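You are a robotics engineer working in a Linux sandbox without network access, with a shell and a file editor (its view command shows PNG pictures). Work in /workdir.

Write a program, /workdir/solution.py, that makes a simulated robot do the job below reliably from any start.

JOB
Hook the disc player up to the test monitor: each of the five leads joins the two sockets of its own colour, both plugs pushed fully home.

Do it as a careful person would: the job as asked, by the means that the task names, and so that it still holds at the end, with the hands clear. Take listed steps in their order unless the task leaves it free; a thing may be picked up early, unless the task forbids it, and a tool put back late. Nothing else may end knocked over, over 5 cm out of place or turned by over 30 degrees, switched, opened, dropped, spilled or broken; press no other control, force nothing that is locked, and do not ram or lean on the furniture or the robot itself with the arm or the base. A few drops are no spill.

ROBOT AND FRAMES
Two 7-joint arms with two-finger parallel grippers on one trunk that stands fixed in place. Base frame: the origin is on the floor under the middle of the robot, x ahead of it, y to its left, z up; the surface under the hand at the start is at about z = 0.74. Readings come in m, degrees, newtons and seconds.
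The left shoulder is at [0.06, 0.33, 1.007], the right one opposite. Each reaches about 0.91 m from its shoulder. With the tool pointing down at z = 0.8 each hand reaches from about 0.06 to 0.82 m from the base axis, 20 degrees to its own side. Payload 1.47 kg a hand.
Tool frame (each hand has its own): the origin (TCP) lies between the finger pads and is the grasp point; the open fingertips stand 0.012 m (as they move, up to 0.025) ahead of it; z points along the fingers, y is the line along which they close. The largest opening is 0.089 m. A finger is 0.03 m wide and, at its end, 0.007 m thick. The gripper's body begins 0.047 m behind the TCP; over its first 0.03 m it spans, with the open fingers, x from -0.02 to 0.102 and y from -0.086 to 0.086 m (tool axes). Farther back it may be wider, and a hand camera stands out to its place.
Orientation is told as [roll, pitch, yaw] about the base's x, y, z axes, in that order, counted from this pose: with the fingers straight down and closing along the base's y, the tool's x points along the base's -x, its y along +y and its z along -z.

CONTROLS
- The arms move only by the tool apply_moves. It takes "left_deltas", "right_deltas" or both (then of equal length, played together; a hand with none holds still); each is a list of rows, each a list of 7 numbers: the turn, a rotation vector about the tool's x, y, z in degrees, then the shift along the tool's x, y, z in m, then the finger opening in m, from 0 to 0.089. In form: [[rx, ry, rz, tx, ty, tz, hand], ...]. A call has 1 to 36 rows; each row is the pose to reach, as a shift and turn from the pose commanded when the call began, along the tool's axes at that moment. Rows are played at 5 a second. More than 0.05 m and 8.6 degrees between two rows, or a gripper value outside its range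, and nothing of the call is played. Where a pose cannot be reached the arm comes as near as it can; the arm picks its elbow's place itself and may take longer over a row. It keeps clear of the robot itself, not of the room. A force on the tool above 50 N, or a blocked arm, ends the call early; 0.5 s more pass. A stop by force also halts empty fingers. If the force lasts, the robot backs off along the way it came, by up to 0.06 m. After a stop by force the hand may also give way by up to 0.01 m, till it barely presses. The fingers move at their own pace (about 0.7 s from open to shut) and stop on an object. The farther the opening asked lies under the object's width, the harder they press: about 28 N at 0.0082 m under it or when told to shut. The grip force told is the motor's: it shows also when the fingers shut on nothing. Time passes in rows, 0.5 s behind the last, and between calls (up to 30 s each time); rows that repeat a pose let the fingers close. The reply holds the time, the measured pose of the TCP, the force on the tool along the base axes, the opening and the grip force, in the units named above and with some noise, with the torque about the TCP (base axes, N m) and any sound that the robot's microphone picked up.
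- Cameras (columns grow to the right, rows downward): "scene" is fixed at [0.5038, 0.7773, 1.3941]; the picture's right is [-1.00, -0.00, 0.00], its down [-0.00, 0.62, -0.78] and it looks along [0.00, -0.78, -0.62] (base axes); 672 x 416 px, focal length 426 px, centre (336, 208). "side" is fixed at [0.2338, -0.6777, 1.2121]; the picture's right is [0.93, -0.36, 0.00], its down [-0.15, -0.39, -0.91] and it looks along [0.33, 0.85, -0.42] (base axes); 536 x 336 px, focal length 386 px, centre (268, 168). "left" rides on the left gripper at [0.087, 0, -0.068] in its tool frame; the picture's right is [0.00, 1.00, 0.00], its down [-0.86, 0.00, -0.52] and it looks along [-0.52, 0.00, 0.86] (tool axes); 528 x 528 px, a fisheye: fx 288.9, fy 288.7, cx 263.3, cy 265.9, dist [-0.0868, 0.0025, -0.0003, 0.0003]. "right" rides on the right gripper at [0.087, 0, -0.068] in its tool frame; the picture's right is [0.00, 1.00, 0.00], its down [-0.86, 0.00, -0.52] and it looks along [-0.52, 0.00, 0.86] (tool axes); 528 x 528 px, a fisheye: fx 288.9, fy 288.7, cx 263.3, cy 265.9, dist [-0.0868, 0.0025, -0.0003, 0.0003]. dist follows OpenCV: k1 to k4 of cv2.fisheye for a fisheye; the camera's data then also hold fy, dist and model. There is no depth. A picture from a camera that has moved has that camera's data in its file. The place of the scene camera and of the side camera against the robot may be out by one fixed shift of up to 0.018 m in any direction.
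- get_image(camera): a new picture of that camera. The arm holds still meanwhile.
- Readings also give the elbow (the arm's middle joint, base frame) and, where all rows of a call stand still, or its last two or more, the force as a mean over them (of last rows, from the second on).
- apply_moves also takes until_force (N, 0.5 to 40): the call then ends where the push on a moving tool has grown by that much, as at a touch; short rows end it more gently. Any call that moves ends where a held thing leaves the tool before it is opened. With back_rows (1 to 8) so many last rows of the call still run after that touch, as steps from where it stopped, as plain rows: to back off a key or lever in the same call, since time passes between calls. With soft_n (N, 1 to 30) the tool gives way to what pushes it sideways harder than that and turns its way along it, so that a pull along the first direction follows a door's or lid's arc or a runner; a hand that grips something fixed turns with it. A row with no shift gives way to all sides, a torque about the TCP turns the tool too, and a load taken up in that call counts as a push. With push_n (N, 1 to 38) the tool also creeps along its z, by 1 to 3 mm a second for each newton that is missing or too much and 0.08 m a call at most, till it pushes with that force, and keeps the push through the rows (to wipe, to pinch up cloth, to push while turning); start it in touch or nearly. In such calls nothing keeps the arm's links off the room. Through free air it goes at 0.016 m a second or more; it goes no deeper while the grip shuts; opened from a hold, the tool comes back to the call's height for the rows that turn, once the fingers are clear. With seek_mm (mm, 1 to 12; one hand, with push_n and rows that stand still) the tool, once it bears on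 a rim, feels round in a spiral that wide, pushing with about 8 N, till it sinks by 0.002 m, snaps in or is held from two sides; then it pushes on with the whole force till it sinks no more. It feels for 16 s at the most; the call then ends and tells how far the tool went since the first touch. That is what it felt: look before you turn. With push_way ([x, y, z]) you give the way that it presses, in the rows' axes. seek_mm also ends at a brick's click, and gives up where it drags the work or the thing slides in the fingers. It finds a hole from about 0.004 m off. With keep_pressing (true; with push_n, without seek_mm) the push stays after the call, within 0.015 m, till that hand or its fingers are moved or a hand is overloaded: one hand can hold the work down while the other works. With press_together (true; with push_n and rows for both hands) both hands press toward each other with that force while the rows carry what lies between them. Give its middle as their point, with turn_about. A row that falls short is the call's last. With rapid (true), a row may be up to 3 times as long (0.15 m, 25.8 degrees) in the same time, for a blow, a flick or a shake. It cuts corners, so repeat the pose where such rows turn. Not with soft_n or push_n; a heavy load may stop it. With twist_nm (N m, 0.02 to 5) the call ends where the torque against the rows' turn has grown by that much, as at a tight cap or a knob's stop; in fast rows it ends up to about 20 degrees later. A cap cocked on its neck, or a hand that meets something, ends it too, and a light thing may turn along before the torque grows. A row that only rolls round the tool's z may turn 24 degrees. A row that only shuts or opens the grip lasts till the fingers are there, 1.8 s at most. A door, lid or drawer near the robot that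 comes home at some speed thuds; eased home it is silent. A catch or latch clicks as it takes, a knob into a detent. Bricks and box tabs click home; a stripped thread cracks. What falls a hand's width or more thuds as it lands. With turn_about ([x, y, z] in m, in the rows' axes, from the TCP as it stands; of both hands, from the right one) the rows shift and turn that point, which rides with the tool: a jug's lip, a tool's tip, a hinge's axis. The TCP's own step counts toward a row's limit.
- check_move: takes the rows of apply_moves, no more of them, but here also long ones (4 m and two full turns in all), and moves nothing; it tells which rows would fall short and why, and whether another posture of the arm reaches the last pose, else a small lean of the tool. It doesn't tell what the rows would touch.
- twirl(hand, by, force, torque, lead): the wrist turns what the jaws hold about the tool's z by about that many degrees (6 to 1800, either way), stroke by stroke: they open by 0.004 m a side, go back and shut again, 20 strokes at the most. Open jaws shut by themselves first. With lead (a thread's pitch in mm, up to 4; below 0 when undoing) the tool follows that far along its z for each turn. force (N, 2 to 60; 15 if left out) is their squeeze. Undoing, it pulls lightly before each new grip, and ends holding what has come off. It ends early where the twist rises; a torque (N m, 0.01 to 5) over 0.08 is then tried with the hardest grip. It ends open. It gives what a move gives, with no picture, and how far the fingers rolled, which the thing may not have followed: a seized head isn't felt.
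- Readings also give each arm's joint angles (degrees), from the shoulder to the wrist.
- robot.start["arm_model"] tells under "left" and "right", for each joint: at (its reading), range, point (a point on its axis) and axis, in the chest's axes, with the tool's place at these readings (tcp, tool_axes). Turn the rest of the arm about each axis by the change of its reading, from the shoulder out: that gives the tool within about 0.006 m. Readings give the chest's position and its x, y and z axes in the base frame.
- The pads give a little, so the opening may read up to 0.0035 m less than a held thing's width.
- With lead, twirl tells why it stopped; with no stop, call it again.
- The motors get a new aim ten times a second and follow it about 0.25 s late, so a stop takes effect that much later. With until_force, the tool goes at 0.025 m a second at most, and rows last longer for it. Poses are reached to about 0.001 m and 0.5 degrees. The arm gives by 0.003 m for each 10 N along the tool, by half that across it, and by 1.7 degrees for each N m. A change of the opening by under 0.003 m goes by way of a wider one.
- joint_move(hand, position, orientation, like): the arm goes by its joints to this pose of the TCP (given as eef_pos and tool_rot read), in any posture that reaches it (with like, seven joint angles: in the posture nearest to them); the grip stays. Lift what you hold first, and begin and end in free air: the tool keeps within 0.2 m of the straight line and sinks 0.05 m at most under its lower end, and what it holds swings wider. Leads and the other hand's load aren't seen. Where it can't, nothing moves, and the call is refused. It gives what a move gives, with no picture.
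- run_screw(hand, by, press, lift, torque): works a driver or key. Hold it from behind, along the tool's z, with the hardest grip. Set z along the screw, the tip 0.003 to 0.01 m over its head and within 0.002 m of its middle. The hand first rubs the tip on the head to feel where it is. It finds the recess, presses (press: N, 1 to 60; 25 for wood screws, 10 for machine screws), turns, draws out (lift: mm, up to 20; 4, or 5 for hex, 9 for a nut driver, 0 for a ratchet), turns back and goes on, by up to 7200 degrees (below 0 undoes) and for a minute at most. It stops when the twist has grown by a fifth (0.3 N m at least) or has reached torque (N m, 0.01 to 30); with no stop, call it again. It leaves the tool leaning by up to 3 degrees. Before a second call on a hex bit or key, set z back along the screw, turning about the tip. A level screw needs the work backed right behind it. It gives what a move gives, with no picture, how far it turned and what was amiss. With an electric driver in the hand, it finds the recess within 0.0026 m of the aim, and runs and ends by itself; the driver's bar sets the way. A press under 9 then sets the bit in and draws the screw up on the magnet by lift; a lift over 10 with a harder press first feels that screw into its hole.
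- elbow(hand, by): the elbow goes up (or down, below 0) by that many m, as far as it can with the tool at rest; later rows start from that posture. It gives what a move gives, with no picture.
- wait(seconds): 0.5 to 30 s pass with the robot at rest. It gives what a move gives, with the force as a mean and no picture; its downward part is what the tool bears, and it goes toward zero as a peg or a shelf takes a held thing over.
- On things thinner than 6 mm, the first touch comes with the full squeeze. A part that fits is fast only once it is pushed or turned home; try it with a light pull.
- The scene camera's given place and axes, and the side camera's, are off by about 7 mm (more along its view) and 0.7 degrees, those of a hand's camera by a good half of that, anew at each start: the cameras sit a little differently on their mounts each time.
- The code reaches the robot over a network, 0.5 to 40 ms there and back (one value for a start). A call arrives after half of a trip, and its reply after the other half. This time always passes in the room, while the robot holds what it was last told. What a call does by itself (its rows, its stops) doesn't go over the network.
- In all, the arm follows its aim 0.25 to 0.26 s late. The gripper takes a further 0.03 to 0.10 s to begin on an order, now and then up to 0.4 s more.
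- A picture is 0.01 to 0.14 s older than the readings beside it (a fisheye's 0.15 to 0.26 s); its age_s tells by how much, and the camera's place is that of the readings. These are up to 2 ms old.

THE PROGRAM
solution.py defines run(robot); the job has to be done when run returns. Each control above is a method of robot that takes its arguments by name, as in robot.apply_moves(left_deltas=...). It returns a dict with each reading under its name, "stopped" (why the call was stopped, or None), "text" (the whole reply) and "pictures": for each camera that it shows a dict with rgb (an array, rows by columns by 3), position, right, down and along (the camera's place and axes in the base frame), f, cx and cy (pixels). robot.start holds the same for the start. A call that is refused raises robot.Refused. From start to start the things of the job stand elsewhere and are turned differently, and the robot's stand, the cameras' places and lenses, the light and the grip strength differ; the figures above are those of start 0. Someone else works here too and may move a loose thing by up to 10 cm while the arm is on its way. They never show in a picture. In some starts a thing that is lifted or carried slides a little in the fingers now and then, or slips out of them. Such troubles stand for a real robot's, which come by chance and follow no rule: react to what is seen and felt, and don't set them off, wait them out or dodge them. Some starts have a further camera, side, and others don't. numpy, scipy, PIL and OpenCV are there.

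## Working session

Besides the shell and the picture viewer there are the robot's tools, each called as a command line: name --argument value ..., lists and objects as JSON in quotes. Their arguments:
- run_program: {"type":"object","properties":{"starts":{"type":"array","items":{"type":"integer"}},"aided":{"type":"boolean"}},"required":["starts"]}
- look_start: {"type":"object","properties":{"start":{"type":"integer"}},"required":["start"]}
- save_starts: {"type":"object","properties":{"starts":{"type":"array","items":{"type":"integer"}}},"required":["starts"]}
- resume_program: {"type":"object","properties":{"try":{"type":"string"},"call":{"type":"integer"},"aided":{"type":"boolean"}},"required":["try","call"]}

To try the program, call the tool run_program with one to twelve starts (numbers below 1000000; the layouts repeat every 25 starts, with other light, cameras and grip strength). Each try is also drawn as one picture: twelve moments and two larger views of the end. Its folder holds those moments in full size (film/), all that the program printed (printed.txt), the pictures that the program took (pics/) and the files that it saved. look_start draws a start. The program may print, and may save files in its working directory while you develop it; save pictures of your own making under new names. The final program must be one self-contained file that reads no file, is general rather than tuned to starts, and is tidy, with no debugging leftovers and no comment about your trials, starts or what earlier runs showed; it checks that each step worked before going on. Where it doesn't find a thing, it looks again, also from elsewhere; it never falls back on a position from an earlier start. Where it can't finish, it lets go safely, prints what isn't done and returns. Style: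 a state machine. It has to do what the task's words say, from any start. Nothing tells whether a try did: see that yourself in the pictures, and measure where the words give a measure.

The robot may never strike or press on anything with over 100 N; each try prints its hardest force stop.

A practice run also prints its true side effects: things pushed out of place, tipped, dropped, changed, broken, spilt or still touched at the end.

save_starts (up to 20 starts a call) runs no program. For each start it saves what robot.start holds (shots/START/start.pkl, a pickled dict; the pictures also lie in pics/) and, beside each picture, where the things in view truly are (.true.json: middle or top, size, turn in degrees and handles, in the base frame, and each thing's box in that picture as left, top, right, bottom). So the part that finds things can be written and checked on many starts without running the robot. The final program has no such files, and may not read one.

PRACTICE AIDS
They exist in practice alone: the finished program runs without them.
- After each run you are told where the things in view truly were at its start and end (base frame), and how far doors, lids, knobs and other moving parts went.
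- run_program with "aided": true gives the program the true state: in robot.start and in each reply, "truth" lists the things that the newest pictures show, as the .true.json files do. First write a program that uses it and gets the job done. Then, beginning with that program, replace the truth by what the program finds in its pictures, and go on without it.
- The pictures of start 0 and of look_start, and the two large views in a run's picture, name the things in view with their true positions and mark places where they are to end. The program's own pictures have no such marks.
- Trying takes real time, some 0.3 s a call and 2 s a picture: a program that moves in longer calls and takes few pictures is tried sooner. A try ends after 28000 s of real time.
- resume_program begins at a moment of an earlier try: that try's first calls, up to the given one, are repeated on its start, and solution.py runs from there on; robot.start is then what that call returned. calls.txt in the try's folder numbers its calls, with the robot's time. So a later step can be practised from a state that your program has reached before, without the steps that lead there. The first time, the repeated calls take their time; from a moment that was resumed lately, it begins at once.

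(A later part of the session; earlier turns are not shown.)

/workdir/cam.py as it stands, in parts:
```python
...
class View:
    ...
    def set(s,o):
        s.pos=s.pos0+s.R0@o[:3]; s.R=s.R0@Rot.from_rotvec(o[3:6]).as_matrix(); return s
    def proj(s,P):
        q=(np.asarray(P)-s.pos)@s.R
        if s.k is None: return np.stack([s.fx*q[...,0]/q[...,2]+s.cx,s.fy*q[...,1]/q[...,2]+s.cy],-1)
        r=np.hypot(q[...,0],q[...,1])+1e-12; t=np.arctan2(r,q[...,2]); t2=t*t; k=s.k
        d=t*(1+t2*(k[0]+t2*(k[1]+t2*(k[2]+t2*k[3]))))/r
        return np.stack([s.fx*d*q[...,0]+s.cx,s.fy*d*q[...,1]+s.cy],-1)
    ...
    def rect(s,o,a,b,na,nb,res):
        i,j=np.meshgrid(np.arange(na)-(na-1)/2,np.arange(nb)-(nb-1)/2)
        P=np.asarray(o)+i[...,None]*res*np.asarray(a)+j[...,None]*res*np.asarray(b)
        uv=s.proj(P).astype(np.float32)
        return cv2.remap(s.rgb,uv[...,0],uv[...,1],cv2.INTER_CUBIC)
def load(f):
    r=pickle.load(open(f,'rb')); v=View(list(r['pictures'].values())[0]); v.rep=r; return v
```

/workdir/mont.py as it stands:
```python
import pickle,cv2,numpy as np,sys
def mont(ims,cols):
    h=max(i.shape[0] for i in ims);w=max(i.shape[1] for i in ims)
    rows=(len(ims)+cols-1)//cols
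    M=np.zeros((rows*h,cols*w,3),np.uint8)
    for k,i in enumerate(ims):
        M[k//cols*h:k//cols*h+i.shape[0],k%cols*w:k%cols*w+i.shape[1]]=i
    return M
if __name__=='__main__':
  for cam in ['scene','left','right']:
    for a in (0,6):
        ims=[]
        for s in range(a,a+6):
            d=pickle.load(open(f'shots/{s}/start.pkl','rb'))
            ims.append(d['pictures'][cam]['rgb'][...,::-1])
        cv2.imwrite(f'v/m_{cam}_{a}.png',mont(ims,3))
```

run_program --starts '[103,124,112,114,121,111,118,106,102,110,116,119]' --aided true

```text
start 103: the program ran to its end; ended at 3 s after 6 calls; force stops 0; side effects: none; picture: runs/006_start103/film.png
truly, at the start (base frame, m): red phono lead middle [0.474, 0.015, 0.743]; red plug middle [0.432, 0.262, 0.746], turned 19.0 degrees; red plug middle [0.522, -0.231, 0.746], turned 24.0 degrees; white phono lead middle [0.493, 0.001, 0.744]; white plug middle [0.506, 0.253, 0.746], turned 176.0 degrees; white plug middle [0.471, -0.249, 0.746], turned -4.0 degrees; green phono lead middle [0.54, 0.135, 0.743]; green plug middle [0.542, 0.386, 0.746], turned 17.0 degrees; green plug middle [0.543, -0.117, 0.746], turned 13.0 degrees; orange phono lead middle [0.683, 0.204, 0.743]; orange plug middle [0.752, 0.445, 0.746], turned -80.0 degrees; orange plug middle [0.616, -0.038, 0.747], turned 75.0 degrees; blue phono lead middle [0.652, 0.003, 0.743]; blue plug middle [0.622, 0.253, 0.746], turned 16.0 degrees; blue plug middle [0.687, -0.246, 0.746], turned 24.0 degrees; blue damper middle [0.503, 0.476, 0.753], turned -90.0 degrees
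truly, at the end (base frame, m): red phono lead middle [0.474, 0.015, 0.743]; red plug middle [0.432, 0.262, 0.746], turned 19.0 degrees; red plug middle [0.522, -0.231, 0.746], turned 24.0 degrees; white phono lead middle [0.493, 0.001, 0.744]; white plug middle [0.506, 0.253, 0.746], turned 176.0 degrees; white plug middle [0.471, -0.249, 0.746], turned -4.0 degrees; green phono lead middle [0.54, 0.135, 0.743]; green plug middle [0.542, 0.386, 0.746], turned 17.0 degrees; green plug middle [0.543, -0.117, 0.746], turned 13.0 degrees; orange phono lead middle [0.683, 0.204, 0.743]; orange plug middle [0.752, 0.445, 0.746], turned -80.0 degrees; orange plug middle [0.616, -0.038, 0.747], turned 75.0 degrees; blue phono lead middle [0.652, 0.003, 0.743]; blue plug middle [0.622, 0.253, 0.746], turned 16.0 degrees; blue plug middle [0.687, -0.246, 0.746], turned 24.0 degrees; test monitor middle [0.781, -0.034, 0.844], turned -93.0 degrees
PIC 0 left  real 2.7
PIC 1 right  real 2.4
PIC 2 left  real 3.2
PIC 3 right  real 2.6

start 124: the program ran to its end; ended at 4 s after 6 calls; force stops 0; side effects: none; picture: runs/006_start124/film.png
truly, at the start (base frame, m): red phono lead middle [0.457, -0.057, 0.743]; red plug middle [0.429, 0.193, 0.746], turned 18.0 degrees; red plug middle [0.491, -0.306, 0.746], turned 22.0 degrees; white phono lead middle [0.498, 0.081, 0.743]; white plug middle [0.488, 0.333, 0.746], turned 22.0 degrees; white plug middle [0.514, -0.17, 0.746], turned 18.0 degrees; green phono lead middle [0.605, -0.032, 0.743]; green plug middle [0.614, 0.219, 0.746], turned 16.0 degrees; green plug middle [0.602, -0.284, 0.746], turned 11.0 degrees; orange phono lead middle [0.549, -0.021, 0.743]; orange plug middle [0.572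, 0.229, 0.746], turned 5.0 degrees; orange plug middle [0.531, -0.272, 0.746], turned 14.0 degrees; blue phono lead middle [0.694, 0.137, 0.743]; blue plug middle [0.761, 0.379, 0.746], turned -22.0 degrees; blue plug middle [0.633, -0.107, 0.746], turned 49.0 degrees; blue damper middle [0.503, 0.426, 0.753], turned -90.0 degrees
truly, at the end (base frame, m): red phono lead middle [0.457, -0.057, 0.743]; red plug middle [0.429, 0.193, 0.746], turned 18.0 degrees; red plug middle [0.491, -0.306, 0.746], turned 22.0 degrees; white phono lead middle [0.498, 0.081, 0.743]; white plug middle [0.488, 0.333, 0.746], turned 22.0 degrees; white plug middle [0.514, -0.17, 0.746], turned 18.0 degrees; green phono lead middle [0.605, -0.032, 0.743]; green plug middle [0.614, 0.219, 0.746], turned 16.0 degrees; green plug middle [0.602, -0.284, 0.746], turned 11.0 degrees; orange phono lead middle [0.549, -0.021, 0.743]; orange plug middle [0.572, 0.229, 0.746], turned 5.0 degrees; orange plug middle [0.531, -0.272, 0.746], turned 14.0 degrees; blue phono lead middle [0.694, 0.137, 0.743]; blue plug middle [0.761, 0.379, 0.746], turned -22.0 degrees; blue plug middle [0.633, -0.107, 0.746], turned 49.0 degrees; disc player middle [0.772, 0.19, 0.769], turned -80.0 degrees
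PIC 0 left  real 2.8
PIC 1 right  real 2.6
PIC 2 left  real 3.1
PIC 3 right  real 2.4

start 112: the program ran to its end; ended at 4 s after 6 calls; force stops 0; side effects: none; picture: runs/006_start112/film.png
truly, at the start (base frame, m): red phono lead middle [0.456, -0.03, 0.743]; red plug middle [0.488, 0.219, 0.746], turned 4.0 degrees; red plug middle [0.428, -0.28, 0.746], turned 8.0 degrees; white phono lead middle [0.544, -0.035, 0.743]; white plug middle [0.553, 0.216, 0.746], turned 13.0 degrees; white plug middle [0.54, -0.287, 0.746], turned 9.0 degrees; green phono lead middle [0.594, -0.018, 0.743]; green plug middle [0.592, 0.234, 0.746], turned 20.0 degrees; green plug middle [0.59, -0.269, 0.746], turned 8.0 degrees; orange phono lead middle [0.623, 0.059, 0.743]; orange plug middle [0.625, 0.311, 0.746], turned 13.0 degrees; orange plug middle [0.624, -0.192, 0.746], turned 21.0 degrees; blue phono lead middle [0.694, -0.02, 0.743]; blue plug middle [0.677, 0.231, 0.746], turned 15.0 degrees; blue plug middle [0.716, -0.271, 0.746], turned 24.0 degrees
truly, at the end (base frame, m): red phono lead middle [0.456, -0.03, 0.743]; red plug middle [0.488, 0.219, 0.746], turned 4.0 degrees; red plug middle [0.428, -0.28, 0.746], turned 8.0 degrees; white phono lead middle [0.544, -0.035, 0.743]; white plug middle [0.553, 0.216, 0.746], turned 13.0 degrees; white plug middle [0.54, -0.287, 0.746], turned 9.0 degrees; green phono lead middle [0.594, -0.018, 0.743]; green plug middle [0.592, 0.234, 0.746], turned 20.0 degrees; green plug middle [0.59, -0.269, 0.746], turned 8.0 degrees; orange phono lead middle [0.623, 0.059, 0.743]; orange plug middle [0.625, 0.311, 0.746], turned 13.0 degrees; orange plug middle [0.624, -0.192, 0.746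], turned 21.0 degrees; blue phono lead middle [0.694, -0.02, 0.743]; blue plug middle [0.677, 0.231, 0.746], turned 15.0 degrees; blue plug middle [0.716, -0.271, 0.746], turned 24.0 degrees; test monitor middle [0.805, -0.087, 0.844], turned -89.0 degrees
PIC 0 left  real 2.8
PIC 1 right  real 2.6
PIC 2 left  real 2.9
PIC 3 right  real 2.6

start 114: the program ran to its end; ended at 4 s after 6 calls; force stops 0; side effects: none; picture: runs/006_start114/film.png
truly, at the start (base frame, m): red phono lead middle [0.493, 0.011, 0.743]; red plug middle [0.445, 0.255, 0.746], turned 21.0 degrees; red plug middle [0.548, -0.233, 0.746], turned 33.0 degrees; white phono lead middle [0.503, 0.0, 0.744]; white plug middle [0.507, 0.248, 0.746], turned -164.0 degrees; white plug middle [0.489, -0.25, 0.746], turned 10.0 degrees; green phono lead middle [0.582, 0.014, 0.743]; green plug middle [0.55, 0.26, 0.746], turned 19.0 degrees; green plug middle [0.636, -0.23, 0.746], turned 27.0 degrees; orange phono lead middle [0.577, 0.138, 0.744]; orange plug middle [0.567, 0.388, 0.746], turned 15.0 degrees; orange plug middle [0.571, -0.11, 0.747], turned 82.0 degrees; blue phono lead middle [0.611, 0.136, 0.743]; blue plug middle [0.595, 0.384, 0.746], turned 17.0 degrees; blue plug middle [0.667, -0.108, 0.746], turned 61.0 degrees; blue damper middle [0.503, 0.476, 0.753], turned -90.0 degrees
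truly, at the end (base frame, m): red phono lead middle [0.493, 0.011, 0.743]; red plug middle [0.445, 0.255, 0.746], turned 21.0 degrees; red plug middle [0.548, -0.233, 0.746], turned 33.0 degrees; white phono lead middle [0.503, 0.0, 0.744]; white plug middle [0.507, 0.248, 0.746], turned -164.0 degrees; white plug middle [0.489, -0.25, 0.746], turned 10.0 degrees; green phono lead middle [0.582, 0.014, 0.743]; green plug middle [0.55, 0.26, 0.746], turned 19.0 degrees; green plug middle [0.636, -0.23, 0.746], turned 27.0 degrees; orange phono lead middle [0.577, 0.138, 0.744]; orange plug middle [0.567, 0.388, 0.746], turned 15.0 degrees; orange plug middle [0.571, -0.11, 0.747], turned 82.0 degrees; blue phono lead middle [0.611, 0.136, 0.743]; blue plug middle [0.595, 0.384, 0.746], turned 17.0 degrees; blue plug middle [0.667, -0.108, 0.746], turned 61.0 degrees; test monitor middle [0.766, -0.035, 0.844], turned -93.0 degrees
PIC 0 left  real 2.3
PIC 1 right  real 2.8
PIC 2 left  real 2.5
PIC 3 right  real 2.4

start 121: the program ran to its end; ended at 4 s after 6 calls; force stops 0; side effects: none; picture: runs/006_start121/film.png
truly, at the start (base frame, m): red phono lead middle [0.464, -0.058, 0.743]; red plug middle [0.413, 0.188, 0.746], turned 21.0 degrees; red plug middle [0.52, -0.304, 0.746], turned 14.0 degrees; white phono lead middle [0.497, 0.047, 0.744]; white plug middle [0.516, 0.297, 0.746], turned -1.0 degrees; white plug middle [0.431, -0.189, 0.746], turned 57.0 degrees; green phono lead middle [0.639, -0.02, 0.743]; green plug middle [0.671, 0.226, 0.746], turned 4.0 degrees; green plug middle [0.624, -0.269, 0.746], turned 10.0 degrees; orange phono lead middle [0.601, 0.061, 0.743]; orange plug middle [0.605, 0.312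, 0.746], turned 7.0 degrees; orange plug middle [0.602, -0.191, 0.746], turned 12.0 degrees; blue phono lead middle [0.682, -0.053, 0.744]; blue plug middle [0.624, 0.193, 0.746], turned 85.0 degrees; blue plug middle [0.73, -0.3, 0.746], turned 11.0 degrees
truly, at the end (base frame, m): red phono lead middle [0.464, -0.058, 0.743]; red plug middle [0.413, 0.188, 0.746], turned 21.0 degrees; red plug middle [0.52, -0.304, 0.746], turned 14.0 degrees; white phono lead middle [0.497, 0.047, 0.744]; white plug middle [0.516, 0.297, 0.746], turned -1.0 degrees; white plug middle [0.431, -0.189, 0.746], turned 57.0 degrees; green phono lead middle [0.639, -0.02, 0.743]; green plug middle [0.671, 0.226, 0.746], turned 4.0 degrees; green plug middle [0.624, -0.269, 0.746], turned 10.0 degrees; orange phono lead middle [0.601, 0.061, 0.743]; orange plug middle [0.605, 0.312, 0.746], turned 7.0 degrees; orange plug middle [0.602, -0.191, 0.746], turned 12.0 degrees; blue phono lead middle [0.682, -0.053, 0.744]; blue plug middle [0.624, 0.193, 0.746], turned 85.0 degrees; blue plug middle [0.73, -0.3, 0.746], turned 11.0 degrees; test monitor middle [0.794, -0.097, 0.844], turned -93.0 degrees
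PIC 0 left  real 2.3
PIC 1 right  real 2.3
PIC 2 left  real 2.3
PIC 3 right  real 2.5

start 111: the program ran to its end; ended at 3 s after 6 calls; force stops 0; side effects: none; picture: runs/006_start111/film.png
truly, at the start (base frame, m): red phono lead middle [0.594, 0.099, 0.743]; red plug middle [0.653, 0.338, 0.746], turned 8.0 degrees; red plug middle [0.558, -0.146, 0.746], turned 14.0 degrees; white phono lead middle [0.599, 0.11, 0.745]; white plug middle [0.608, 0.356, 0.746], turned 168.0 degrees; white plug middle [0.609, -0.138, 0.746], turned -1.0 degrees; green phono lead middle [0.503, 0.177, 0.743]; green plug middle [0.536, 0.426, 0.746], turned 10.0 degrees; green plug middle [0.474, -0.073, 0.746], turned 6.0 degrees; orange phono lead middle [0.611, 0.081, 0.745]; orange plug middle [0.579, 0.326, 0.746], turned -2.0 degrees; orange plug middle [0.677, -0.16, 0.746], turned -171.0 degrees; blue phono lead middle [0.66, 0.178, 0.743]; blue plug middle [0.673, 0.429, 0.746], turned 0.0 degrees; blue plug middle [0.627, -0.069, 0.747], turned 83.0 degrees; blue damper middle [0.503, 0.576, 0.753], turned -90.0 degrees
truly, at the end (base frame, m): red phono lead middle [0.594, 0.099, 0.743]; red plug middle [0.653, 0.338, 0.746], turned 8.0 degrees; red plug middle [0.558, -0.146, 0.746], turned 14.0 degrees; white phono lead middle [0.599, 0.11, 0.745]; white plug middle [0.608, 0.356, 0.746], turned 168.0 degrees; white plug middle [0.609, -0.138, 0.746], turned -1.0 degrees; green phono lead middle [0.503, 0.177, 0.743]; green plug middle [0.536, 0.426, 0.746], turned 10.0 degrees; green plug middle [0.474, -0.073, 0.746], turned 6.0 degrees; orange phono lead middle [0.611, 0.081, 0.745]; orange plug middle [0.579, 0.326,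 0.746], turned -2.0 degrees; orange plug middle [0.677, -0.16, 0.746], turned -171.0 degrees; blue phono lead middle [0.66, 0.178, 0.743]; blue plug middle [0.673, 0.429, 0.746], turned 0.0 degrees; blue plug middle [0.627, -0.069, 0.747], turned 83.0 degrees; test monitor middle [0.771, 0.07, 0.844], turned -94.0 degrees
PIC 0 left  real 2.2
PIC 1 right  real 2.5
PIC 2 left  real 2.2
PIC 3 right  real 2.8

start 118: the program ran to its end; ended at 4 s after 6 calls; force stops 0; side effects: none; picture: runs/006_start118/film.png
truly, at the start (base frame, m): red phono lead middle [0.436, 0.01, 0.743]; red plug middle [0.437, 0.262, 0.746], turned 12.0 degrees; red plug middle [0.44, -0.241, 0.746], turned 29.0 degrees; white phono lead middle [0.475, 0.151, 0.743]; white plug middle [0.504, 0.401, 0.746], turned 13.0 degrees; white plug middle [0.458, -0.1, 0.746], turned 6.0 degrees; green phono lead middle [0.536, 0.164, 0.743]; green plug middle [0.544, 0.416, 0.746], turned 16.0 degrees; green plug middle [0.533, -0.087, 0.746], turned 11.0 degrees; orange phono lead middle [0.645, 0.063, 0.743]; orange plug middle [0.604, 0.31, 0.746], turned 31.0 degrees; orange plug middle [0.69, -0.184, 0.746], turned 24.0 degrees; blue phono lead middle [0.626, 0.077, 0.744]; blue plug middle [0.671, 0.325, 0.746], turned -10.0 degrees; blue plug middle [0.61, -0.173, 0.746], turned 171.0 degrees; blue damper middle [0.503, 0.526, 0.753], turned -90.0 degrees
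truly, at the end (base frame, m): red phono lead middle [0.436, 0.01, 0.743]; red plug middle [0.437, 0.262, 0.746], turned 12.0 degrees; red plug middle [0.44, -0.241, 0.746], turned 29.0 degrees; white phono lead middle [0.475, 0.151, 0.743]; white plug middle [0.504, 0.401, 0.746], turned 13.0 degrees; white plug middle [0.458, -0.1, 0.746], turned 6.0 degrees; green phono lead middle [0.536, 0.164, 0.743]; green plug middle [0.544, 0.416, 0.746], turned 16.0 degrees; green plug middle [0.533, -0.087, 0.746], turned 11.0 degrees; orange phono lead middle [0.645, 0.063, 0.743]; orange plug middle [0.604, 0.31, 0.746], turned 31.0 degrees; orange plug middle [0.69, -0.184, 0.746], turned 24.0 degrees; blue phono lead middle [0.626, 0.077, 0.744]; blue plug middle [0.671, 0.325, 0.746], turned -10.0 degrees; blue plug middle [0.61, -0.173, 0.746], turned 171.0 degrees; test monitor middle [0.773, 0.016, 0.844], turned -90.0 degrees
PIC 0 left  real 2.3
PIC 1 right  real 2.1
PIC 2 left  real 2.7
PIC 3 right  real 1.9

start 106: the program ran to its end; ended at 4 s after 6 calls; force stops 0; side effects: none; picture: runs/006_start106/film.png
truly, at the start (base frame, m): red phono lead middle [0.48, -0.077, 0.743]; red plug middle [0.457, 0.174, 0.746], turned 17.0 degrees; red plug middle [0.508, -0.327, 0.746], turned 21.0 degrees; white phono lead middle [0.438, -0.11, 0.743]; white plug middle [0.419, 0.141, 0.746], turned 24.0 degrees; white plug middle [0.461, -0.36, 0.746], turned 19.0 degrees; green phono lead middle [0.641, -0.129, 0.746]; green plug middle [0.622, 0.122, 0.746], turned -178.0 degrees; green plug middle [0.643, -0.381, 0.746], turned -2.0 degrees; orange phono lead middle [0.634, -0.021, 0.743]; orange plug middle [0.67, 0.228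, 0.746], turned -4.0 degrees; orange plug middle [0.608, -0.272, 0.746], turned -33.0 degrees; blue phono lead middle [0.617, -0.028, 0.744]; blue plug middle [0.63, 0.216, 0.746], turned 140.0 degrees; blue plug middle [0.638, -0.275, 0.746], turned 177.0 degrees; blue damper middle [0.503, 0.376, 0.753], turned -90.0 degrees
truly, at the end (base frame, m): red phono lead middle [0.48, -0.077, 0.743]; red plug middle [0.457, 0.174, 0.746], turned 17.0 degrees; red plug middle [0.508, -0.327, 0.746], turned 21.0 degrees; white phono lead middle [0.438, -0.11, 0.743]; white plug middle [0.419, 0.141, 0.746], turned 24.0 degrees; white plug middle [0.461, -0.36, 0.746], turned 19.0 degrees; green phono lead middle [0.641, -0.129, 0.746]; green plug middle [0.622, 0.122, 0.746], turned -178.0 degrees; green plug middle [0.643, -0.381, 0.746], turned -2.0 degrees; orange phono lead middle [0.634, -0.021, 0.743]; orange plug middle [0.67, 0.228, 0.746], turned -4.0 degrees; orange plug middle [0.608, -0.272, 0.746], turned -33.0 degrees; blue phono lead middle [0.617, -0.028, 0.744]; blue plug middle [0.63, 0.216, 0.746], turned 140.0 degrees; blue plug middle [0.638, -0.275, 0.746], turned 177.0 degrees; laser sled middle [0.617, 0.387, 0.755], turned -90.0 degrees
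PIC 0 left  real 2.4
PIC 1 right  real 1.9
PIC 2 left  real 2.4
PIC 3 right  real 1.5

start 102: the program ran to its end; ended at 4 s after 6 calls; force stops 0; side effects: none; picture: runs/006_start102/film.png
truly, at the start (base frame, m): red phono lead middle [0.46, -0.065, 0.743]; red plug middle [0.414, 0.183, 0.746], turned 24.0 degrees; red plug middle [0.476, -0.315, 0.746], turned 25.0 degrees; white phono lead middle [0.486, 0.022, 0.743]; white plug middle [0.469, 0.273, 0.746], turned 166.0 degrees; white plug middle [0.503, -0.229, 0.746], turned 4.0 degrees; green phono lead middle [0.517, 0.007, 0.743]; green plug middle [0.509, 0.248, 0.746], turned 146.0 degrees; green plug middle [0.537, -0.233, 0.746], turned 156.0 degrees; orange phono lead middle [0.495, -0.039, 0.745]; orange plug middle [0.535, 0.202, 0.746], turned 147.0 degrees; orange plug middle [0.514, -0.288, 0.746], turned 2.0 degrees; blue phono lead middle [0.631, 0.044, 0.743]; blue plug middle [0.611, 0.295, 0.746], turned 16.0 degrees; blue plug middle [0.657, -0.206, 0.746], turned 25.0 degrees; blue damper middle [0.503, 0.376, 0.753], turned -90.0 degrees
truly, at the end (base frame, m): red phono lead middle [0.46, -0.065, 0.743]; red plug middle [0.414, 0.183, 0.746], turned 24.0 degrees; red plug middle [0.476, -0.315, 0.746], turned 25.0 degrees; white phono lead middle [0.486, 0.022, 0.743]; white plug middle [0.469, 0.273, 0.746], turned 166.0 degrees; white plug middle [0.503, -0.229, 0.746], turned 4.0 degrees; green phono lead middle [0.517, 0.007, 0.743]; green plug middle [0.509, 0.248, 0.746], turned 146.0 degrees; green plug middle [0.537, -0.233, 0.746], turned 156.0 degrees; orange phono lead middle [0.495, -0.039, 0.745]; orange plug middle [0.535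, 0.202, 0.746], turned 147.0 degrees; orange plug middle [0.514, -0.288, 0.746], turned 2.0 degrees; blue phono lead middle [0.631, 0.044, 0.743]; blue plug middle [0.611, 0.295, 0.746], turned 16.0 degrees; blue plug middle [0.657, -0.206, 0.746], turned 25.0 degrees; laser sled middle [0.617, 0.387, 0.755], turned -90.0 degrees
PIC 0 left  real 2.3
PIC 1 right  real 2.7
PIC 2 left  real 2.4
PIC 3 right  real 2.3

start 110: the program ran to its end; ended at 5 s after 6 calls; force stops 0; side effects: none; picture: runs/006_start110/film.png
truly, at the start (base frame, m): red phono lead middle [0.43, 0.064, 0.743]; red plug middle [0.429, 0.315, 0.746], turned 9.0 degrees; red plug middle [0.445, -0.187, 0.746], turned 19.0 degrees; white phono lead middle [0.438, 0.029, 0.744]; white plug middle [0.496, 0.274, 0.746], turned 169.0 degrees; white plug middle [0.399, -0.219, 0.746], turned 1.0 degrees; green phono lead middle [0.572, 0.026, 0.743]; green plug middle [0.559, 0.277, 0.746], turned 18.0 degrees; green plug middle [0.59, -0.225, 0.746], turned 14.0 degrees; orange phono lead middle [0.591, 0.15, 0.743]; orange plug middle [0.583, 0.401, 0.746], turned 12.0 degrees; orange plug middle [0.603, -0.102, 0.746], turned 21.0 degrees; blue phono lead middle [0.639, 0.087, 0.743]; blue plug middle [0.628, 0.339, 0.746], turned 14.0 degrees; blue plug middle [0.655, -0.164, 0.746], turned 23.0 degrees; orange damper middle [0.503, 0.614, 0.753], turned -90.0 degrees
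truly, at the end (base frame, m): red phono lead middle [0.43, 0.064, 0.743]; red plug middle [0.429, 0.315, 0.746], turned 9.0 degrees; red plug middle [0.445, -0.187, 0.746], turned 19.0 degrees; white phono lead middle [0.438, 0.029, 0.744]; white plug middle [0.496, 0.274, 0.746], turned 169.0 degrees; white plug middle [0.399, -0.219, 0.746], turned 1.0 degrees; green phono lead middle [0.572, 0.026, 0.743]; green plug middle [0.559, 0.277, 0.746], turned 18.0 degrees; green plug middle [0.59, -0.225, 0.746], turned 14.0 degrees; orange phono lead middle [0.591, 0.15, 0.743]; orange plug middle [0.583, 0.401, 0.746], turned 12.0 degrees; orange plug middle [0.603, -0.102, 0.746], turned 21.0 degrees; blue phono lead middle [0.639, 0.087, 0.743]; blue plug middle [0.628, 0.339, 0.746], turned 14.0 degrees; blue plug middle [0.655, -0.164, 0.746], turned 23.0 degrees; disc player middle [0.761, 0.232, 0.769], turned -92.0 degrees
PIC 0 left  real 2.1
PIC 1 right  real 2.0
PIC 2 left  real 2.8
PIC 3 right  real 2.1

start 116: the program ran to its end; ended at 4 s after 6 calls; force stops 0; side effects: none; picture: runs/006_start116/film.png
truly, at the start (base frame, m): red phono lead middle [0.422, -0.021, 0.743]; red plug middle [0.442, 0.229, 0.746], turned 7.0 degrees; red plug middle [0.407, -0.272, 0.746], turned 11.0 degrees; white phono lead middle [0.476, 0.075, 0.743]; white plug middle [0.462, 0.326, 0.746], turned 18.0 degrees; white plug middle [0.496, -0.176, 0.746], turned 14.0 degrees; green phono lead middle [0.588, -0.021, 0.743]; green plug middle [0.571, 0.23, 0.746], turned 89.0 degrees; green plug middle [0.61, -0.272, 0.746], turned 15.0 degrees; orange phono lead middle [0.561, 0.052, 0.743]; orange plug middle [0.594, 0.301,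 0.746], turned 0.0 degrees; orange plug middle [0.533, -0.198, 0.746], turned 10.0 degrees; blue phono lead middle [0.637, 0.072, 0.743]; blue plug middle [0.64, 0.324, 0.746], turned 11.0 degrees; blue plug middle [0.639, -0.179, 0.746], turned 20.0 degrees; blue damper middle [0.503, 0.426, 0.753], turned -90.0 degrees
truly, at the end (base frame, m): red phono lead middle [0.422, -0.021, 0.743]; red plug middle [0.442, 0.229, 0.746], turned 7.0 degrees; red plug middle [0.407, -0.272, 0.746], turned 11.0 degrees; white phono lead middle [0.476, 0.075, 0.743]; white plug middle [0.462, 0.326, 0.746], turned 18.0 degrees; white plug middle [0.496, -0.176, 0.746], turned 14.0 degrees; green phono lead middle [0.588, -0.021, 0.743]; green plug middle [0.571, 0.23, 0.746], turned 89.0 degrees; green plug middle [0.61, -0.272, 0.746], turned 15.0 degrees; orange phono lead middle [0.561, 0.052, 0.743]; orange plug middle [0.594, 0.301, 0.746], turned 0.0 degrees; orange plug middle [0.533, -0.198, 0.746], turned 10.0 degrees; blue phono lead middle [0.637, 0.072, 0.743]; blue plug middle [0.64, 0.324, 0.746], turned 11.0 degrees; blue plug middle [0.639, -0.179, 0.746], turned 20.0 degrees; test monitor middle [0.767, -0.093, 0.844], turned -99.0 degrees
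PIC 0 left  real 2.0
PIC 1 right  real 2.1
PIC 2 left  real 2.3
PIC 3 right  real 2.0

start 119: the program ran to its end; ended at 4 s after 6 calls; force stops 0; side effects: none; picture: runs/006_start119/film.png
truly, at the start (base frame, m): red phono lead middle [0.425, 0.068, 0.743]; red plug middle [0.46, 0.317, 0.746], turned 3.0 degrees; red plug middle [0.394, -0.182, 0.746], turned 7.0 degrees; white phono lead middle [0.469, 0.062, 0.743]; white plug middle [0.508, 0.311, 0.746], turned 6.0 degrees; white plug middle [0.436, -0.187, 0.746], turned 2.0 degrees; green phono lead middle [0.542, 0.131, 0.743]; green plug middle [0.545, 0.383, 0.746], turned 17.0 degrees; green plug middle [0.544, -0.12, 0.746], turned 13.0 degrees; orange phono lead middle [0.663, 0.061, 0.743]; orange plug middle [0.655, 0.313, 0.746], turned 12.0 degrees; orange plug middle [0.675, -0.19, 0.746], turned 21.0 degrees; blue phono lead middle [0.621, 0.142, 0.743]; blue plug middle [0.614, 0.393, 0.746], turned 13.0 degrees; blue plug middle [0.633, -0.109, 0.746], turned 22.0 degrees; blue damper middle [0.503, 0.526, 0.753], turned -90.0 degrees
truly, at the end (base frame, m): red phono lead middle [0.425, 0.068, 0.743]; red plug middle [0.46, 0.317, 0.746], turned 3.0 degrees; red plug middle [0.394, -0.182, 0.746], turned 7.0 degrees; white phono lead middle [0.469, 0.062, 0.743]; white plug middle [0.508, 0.311, 0.746], turned 6.0 degrees; white plug middle [0.436, -0.187, 0.746], turned 2.0 degrees; green phono lead middle [0.542, 0.131, 0.743]; green plug middle [0.545, 0.383, 0.746], turned 17.0 degrees; green plug middle [0.544, -0.12, 0.746], turned 13.0 degrees; orange phono lead middle [0.663, 0.061, 0.743]; orange plug middle [0.655, 0.313, 0.746],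 turned 12.0 degrees; orange plug middle [0.675, -0.19, 0.746], turned 21.0 degrees; blue phono lead middle [0.621, 0.142, 0.743]; blue plug middle [0.614, 0.393, 0.746], turned 13.0 degrees; blue plug middle [0.633, -0.109, 0.746], turned 22.0 degrees; disc player middle [0.771, 0.274, 0.769], turned -91.0 degrees
PIC 0 left  real 2.2
PIC 1 right  real 2.7
PIC 2 left  real 2.6
PIC 3 right  real 2.4
```

```bash
cd /workdir; ls runs; python3 - <<'E'
import cv2,pickle,glob
from mont import mont
from cam import *
ims=[]
for d in sorted(glob.glob('runs/*_start1??')):
    for f in ('p002_left','p003_right'):
        im=load(d+'/'+f+'.pkl').rgb[170:400,:,::-1].copy(); cv2.putText(im,d[-3:],(40,30),0,1,(0,255,255),2); ims.append(im)
cv2.imwrite('v/a.png',mont(ims,4))
print(load(d+'/'+f+'.pkl').rep.keys())
E
```

```text
003_start0
004_start0
005_start0
006_start102
006_start103
006_start106
006_start110
006_start111
006_start112
006_start114
006_start116
006_start118
006_start119
006_start121
006_start124
dict_keys(['stopped', 'text', 'taken', 'truth', 'pictures', 'tag', 'tool'])
```

View /workdir/v/a.png

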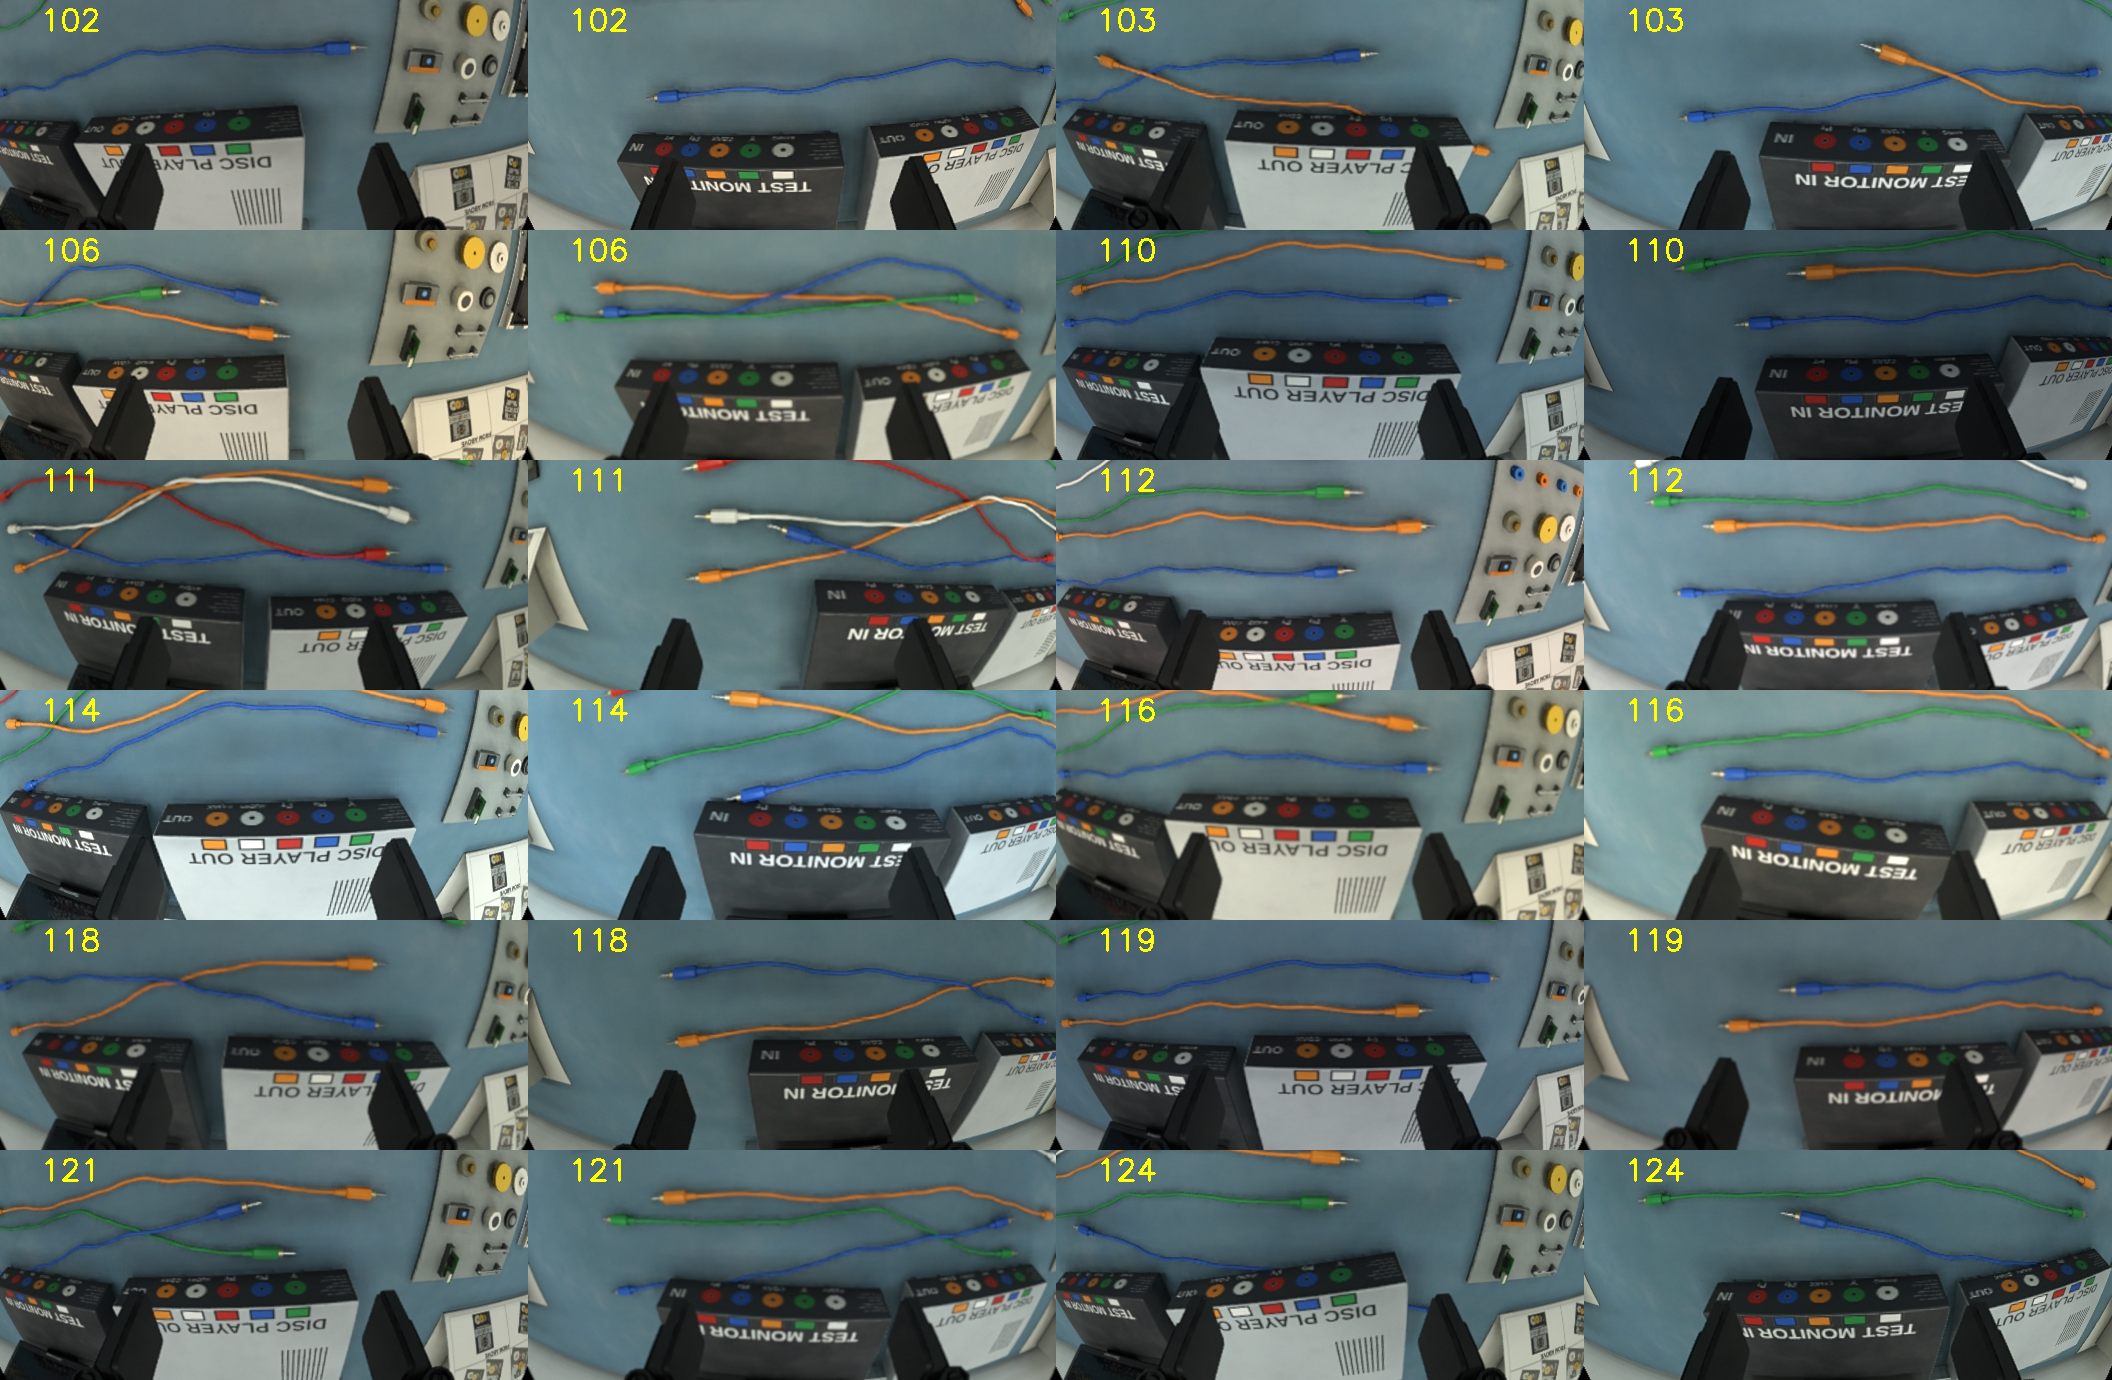

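```bash
cd /workdir; cat > col.py <<'E'
from cam import *
import json
sets=[]
for s in range(25):
    d=pickle.load(open(f'shots/{s}/start.pkl','rb'))
    for h in('left','right'):
        sets.append((View(d['pictures'][h]),json.load(open(f'shots/{s}/pics/000_{h}.true.json'))['things']))
for f in glob.glob('runs/006*/p*.pkl'):
    v=load(f); sets.append((v,v.rep['truth']))
S={c:[] for c in['red','orange','green','blue','white']};T=[]
for v,th in sets:
    t=np.median(v.rgb[60:260,100:430].reshape(-1,3),0);T.append(t)
    for o in th:
        if o['name'].endswith(' plug'):
            uv=v.proj(o['centre']); 
            if np.hypot(*(uv-264))>170 or uv[1]>310: continue
            u,w=uv.round().astype(int); p=cv2.blur(v.rgb[w-7:w+8,u-7:u+8].astype(np.float32),(3,3)).reshape(-1,3)/t
            c=o['name'].split()[0]
            k={'red':p[:,0]-p[:,1],'orange':p[:,0]-p[:,2],'green':p[:,1]-p[:,2],'blue':p[:,2]-p[:,0],'white':p.sum(1)}[c]
            S[c].append(np.median(p[np.argsort(-k)[:25]],0))
T=np.array(T);print('table',np.percentile(T,[0,50,100],axis=0).tolist(),np.percentile(T/T[:,1:2],[0,50,100],axis=0).round(2).tolist())
for c,a in S.items():
    a=np.array(a);print(c,len(a),np.percentile(a,[2,50,98],axis=0).round(2).tolist(),'chroma',np.percentile(a/a.sum(1,keepdims=True),[2,50,98],axis=0).round(2).tolist())
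E
python3 col.py
python3 - <<'E'
from cam import *
from mont import mont
fs=sorted(glob.glob('runs/004_start0/p0*.pkl'))
oL=np.r_[np.array([0.63,-0.90,-3.33])*1e-3,np.radians([0.167,-0.232,-0.081])]
ims=[]
for k in(16,18,19):
    v=load(fs[k]).set(oL);p,R=v.rep['tool']['left']
    im=v.rect(p+R@[0.015,0,-0.015],R[:,1],R[:,2],701,401,0.00025)[...,::-1].copy()
    im=(255*(im/255.)**0.6).astype(np.uint8)
    for x in range(-80,81,10): cv2.line(im,(350+x*4,0),(350+x*4,400),(0,255,255) if x==0 else (90,60,0),1)
    for z in range(-60,31,10): cv2.line(im,(0,260+z*4),(700,260+z*4),(0,255,255) if z==0 else (90,60,0),1)
    ims.append(im)
cv2.imwrite('v/a.png',mont(ims,3))
E
```

```text
table [[59.0, 78.0, 87.0], [105.5, 130.5, 135.0], [169.0, 201.0, 204.0]] [[0.75, 1.0, 0.96], [0.79, 1.0, 1.06], [0.87, 1.0, 1.13]]
red 70 [[1.61, 0.38, 0.29], [1.83, 0.46, 0.37], [2.05, 0.58, 0.5]] chroma [[0.63, 0.16, 0.12], [0.68, 0.17, 0.14], [0.72, 0.2, 0.17]]
orange 94 [[1.67, 0.92, 0.31], [2.08, 1.05, 0.41], [2.37, 1.17, 0.53]] chroma [[0.53, 0.29, 0.09], [0.59, 0.29, 0.12], [0.62, 0.32, 0.15]]
green 87 [[0.5, 0.98, 0.49], [0.59, 1.12, 0.57], [0.76, 1.28, 0.69]] chroma [[0.24, 0.46, 0.24], [0.26, 0.49, 0.25], [0.29, 0.52, 0.26]]
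blue 77 [[0.4, 0.6, 1.06], [0.51, 0.71, 1.21], [0.67, 0.8, 1.37]] chroma [[0.19, 0.29, 0.46], [0.21, 0.29, 0.5], [0.24, 0.3, 0.53]]
white 79 [[1.77, 1.46, 1.36], [2.16, 1.73, 1.56], [2.47, 1.98, 1.74]] chroma [[0.37, 0.31, 0.28], [0.4, 0.32, 0.28], [0.4, 0.32, 0.31]]
```

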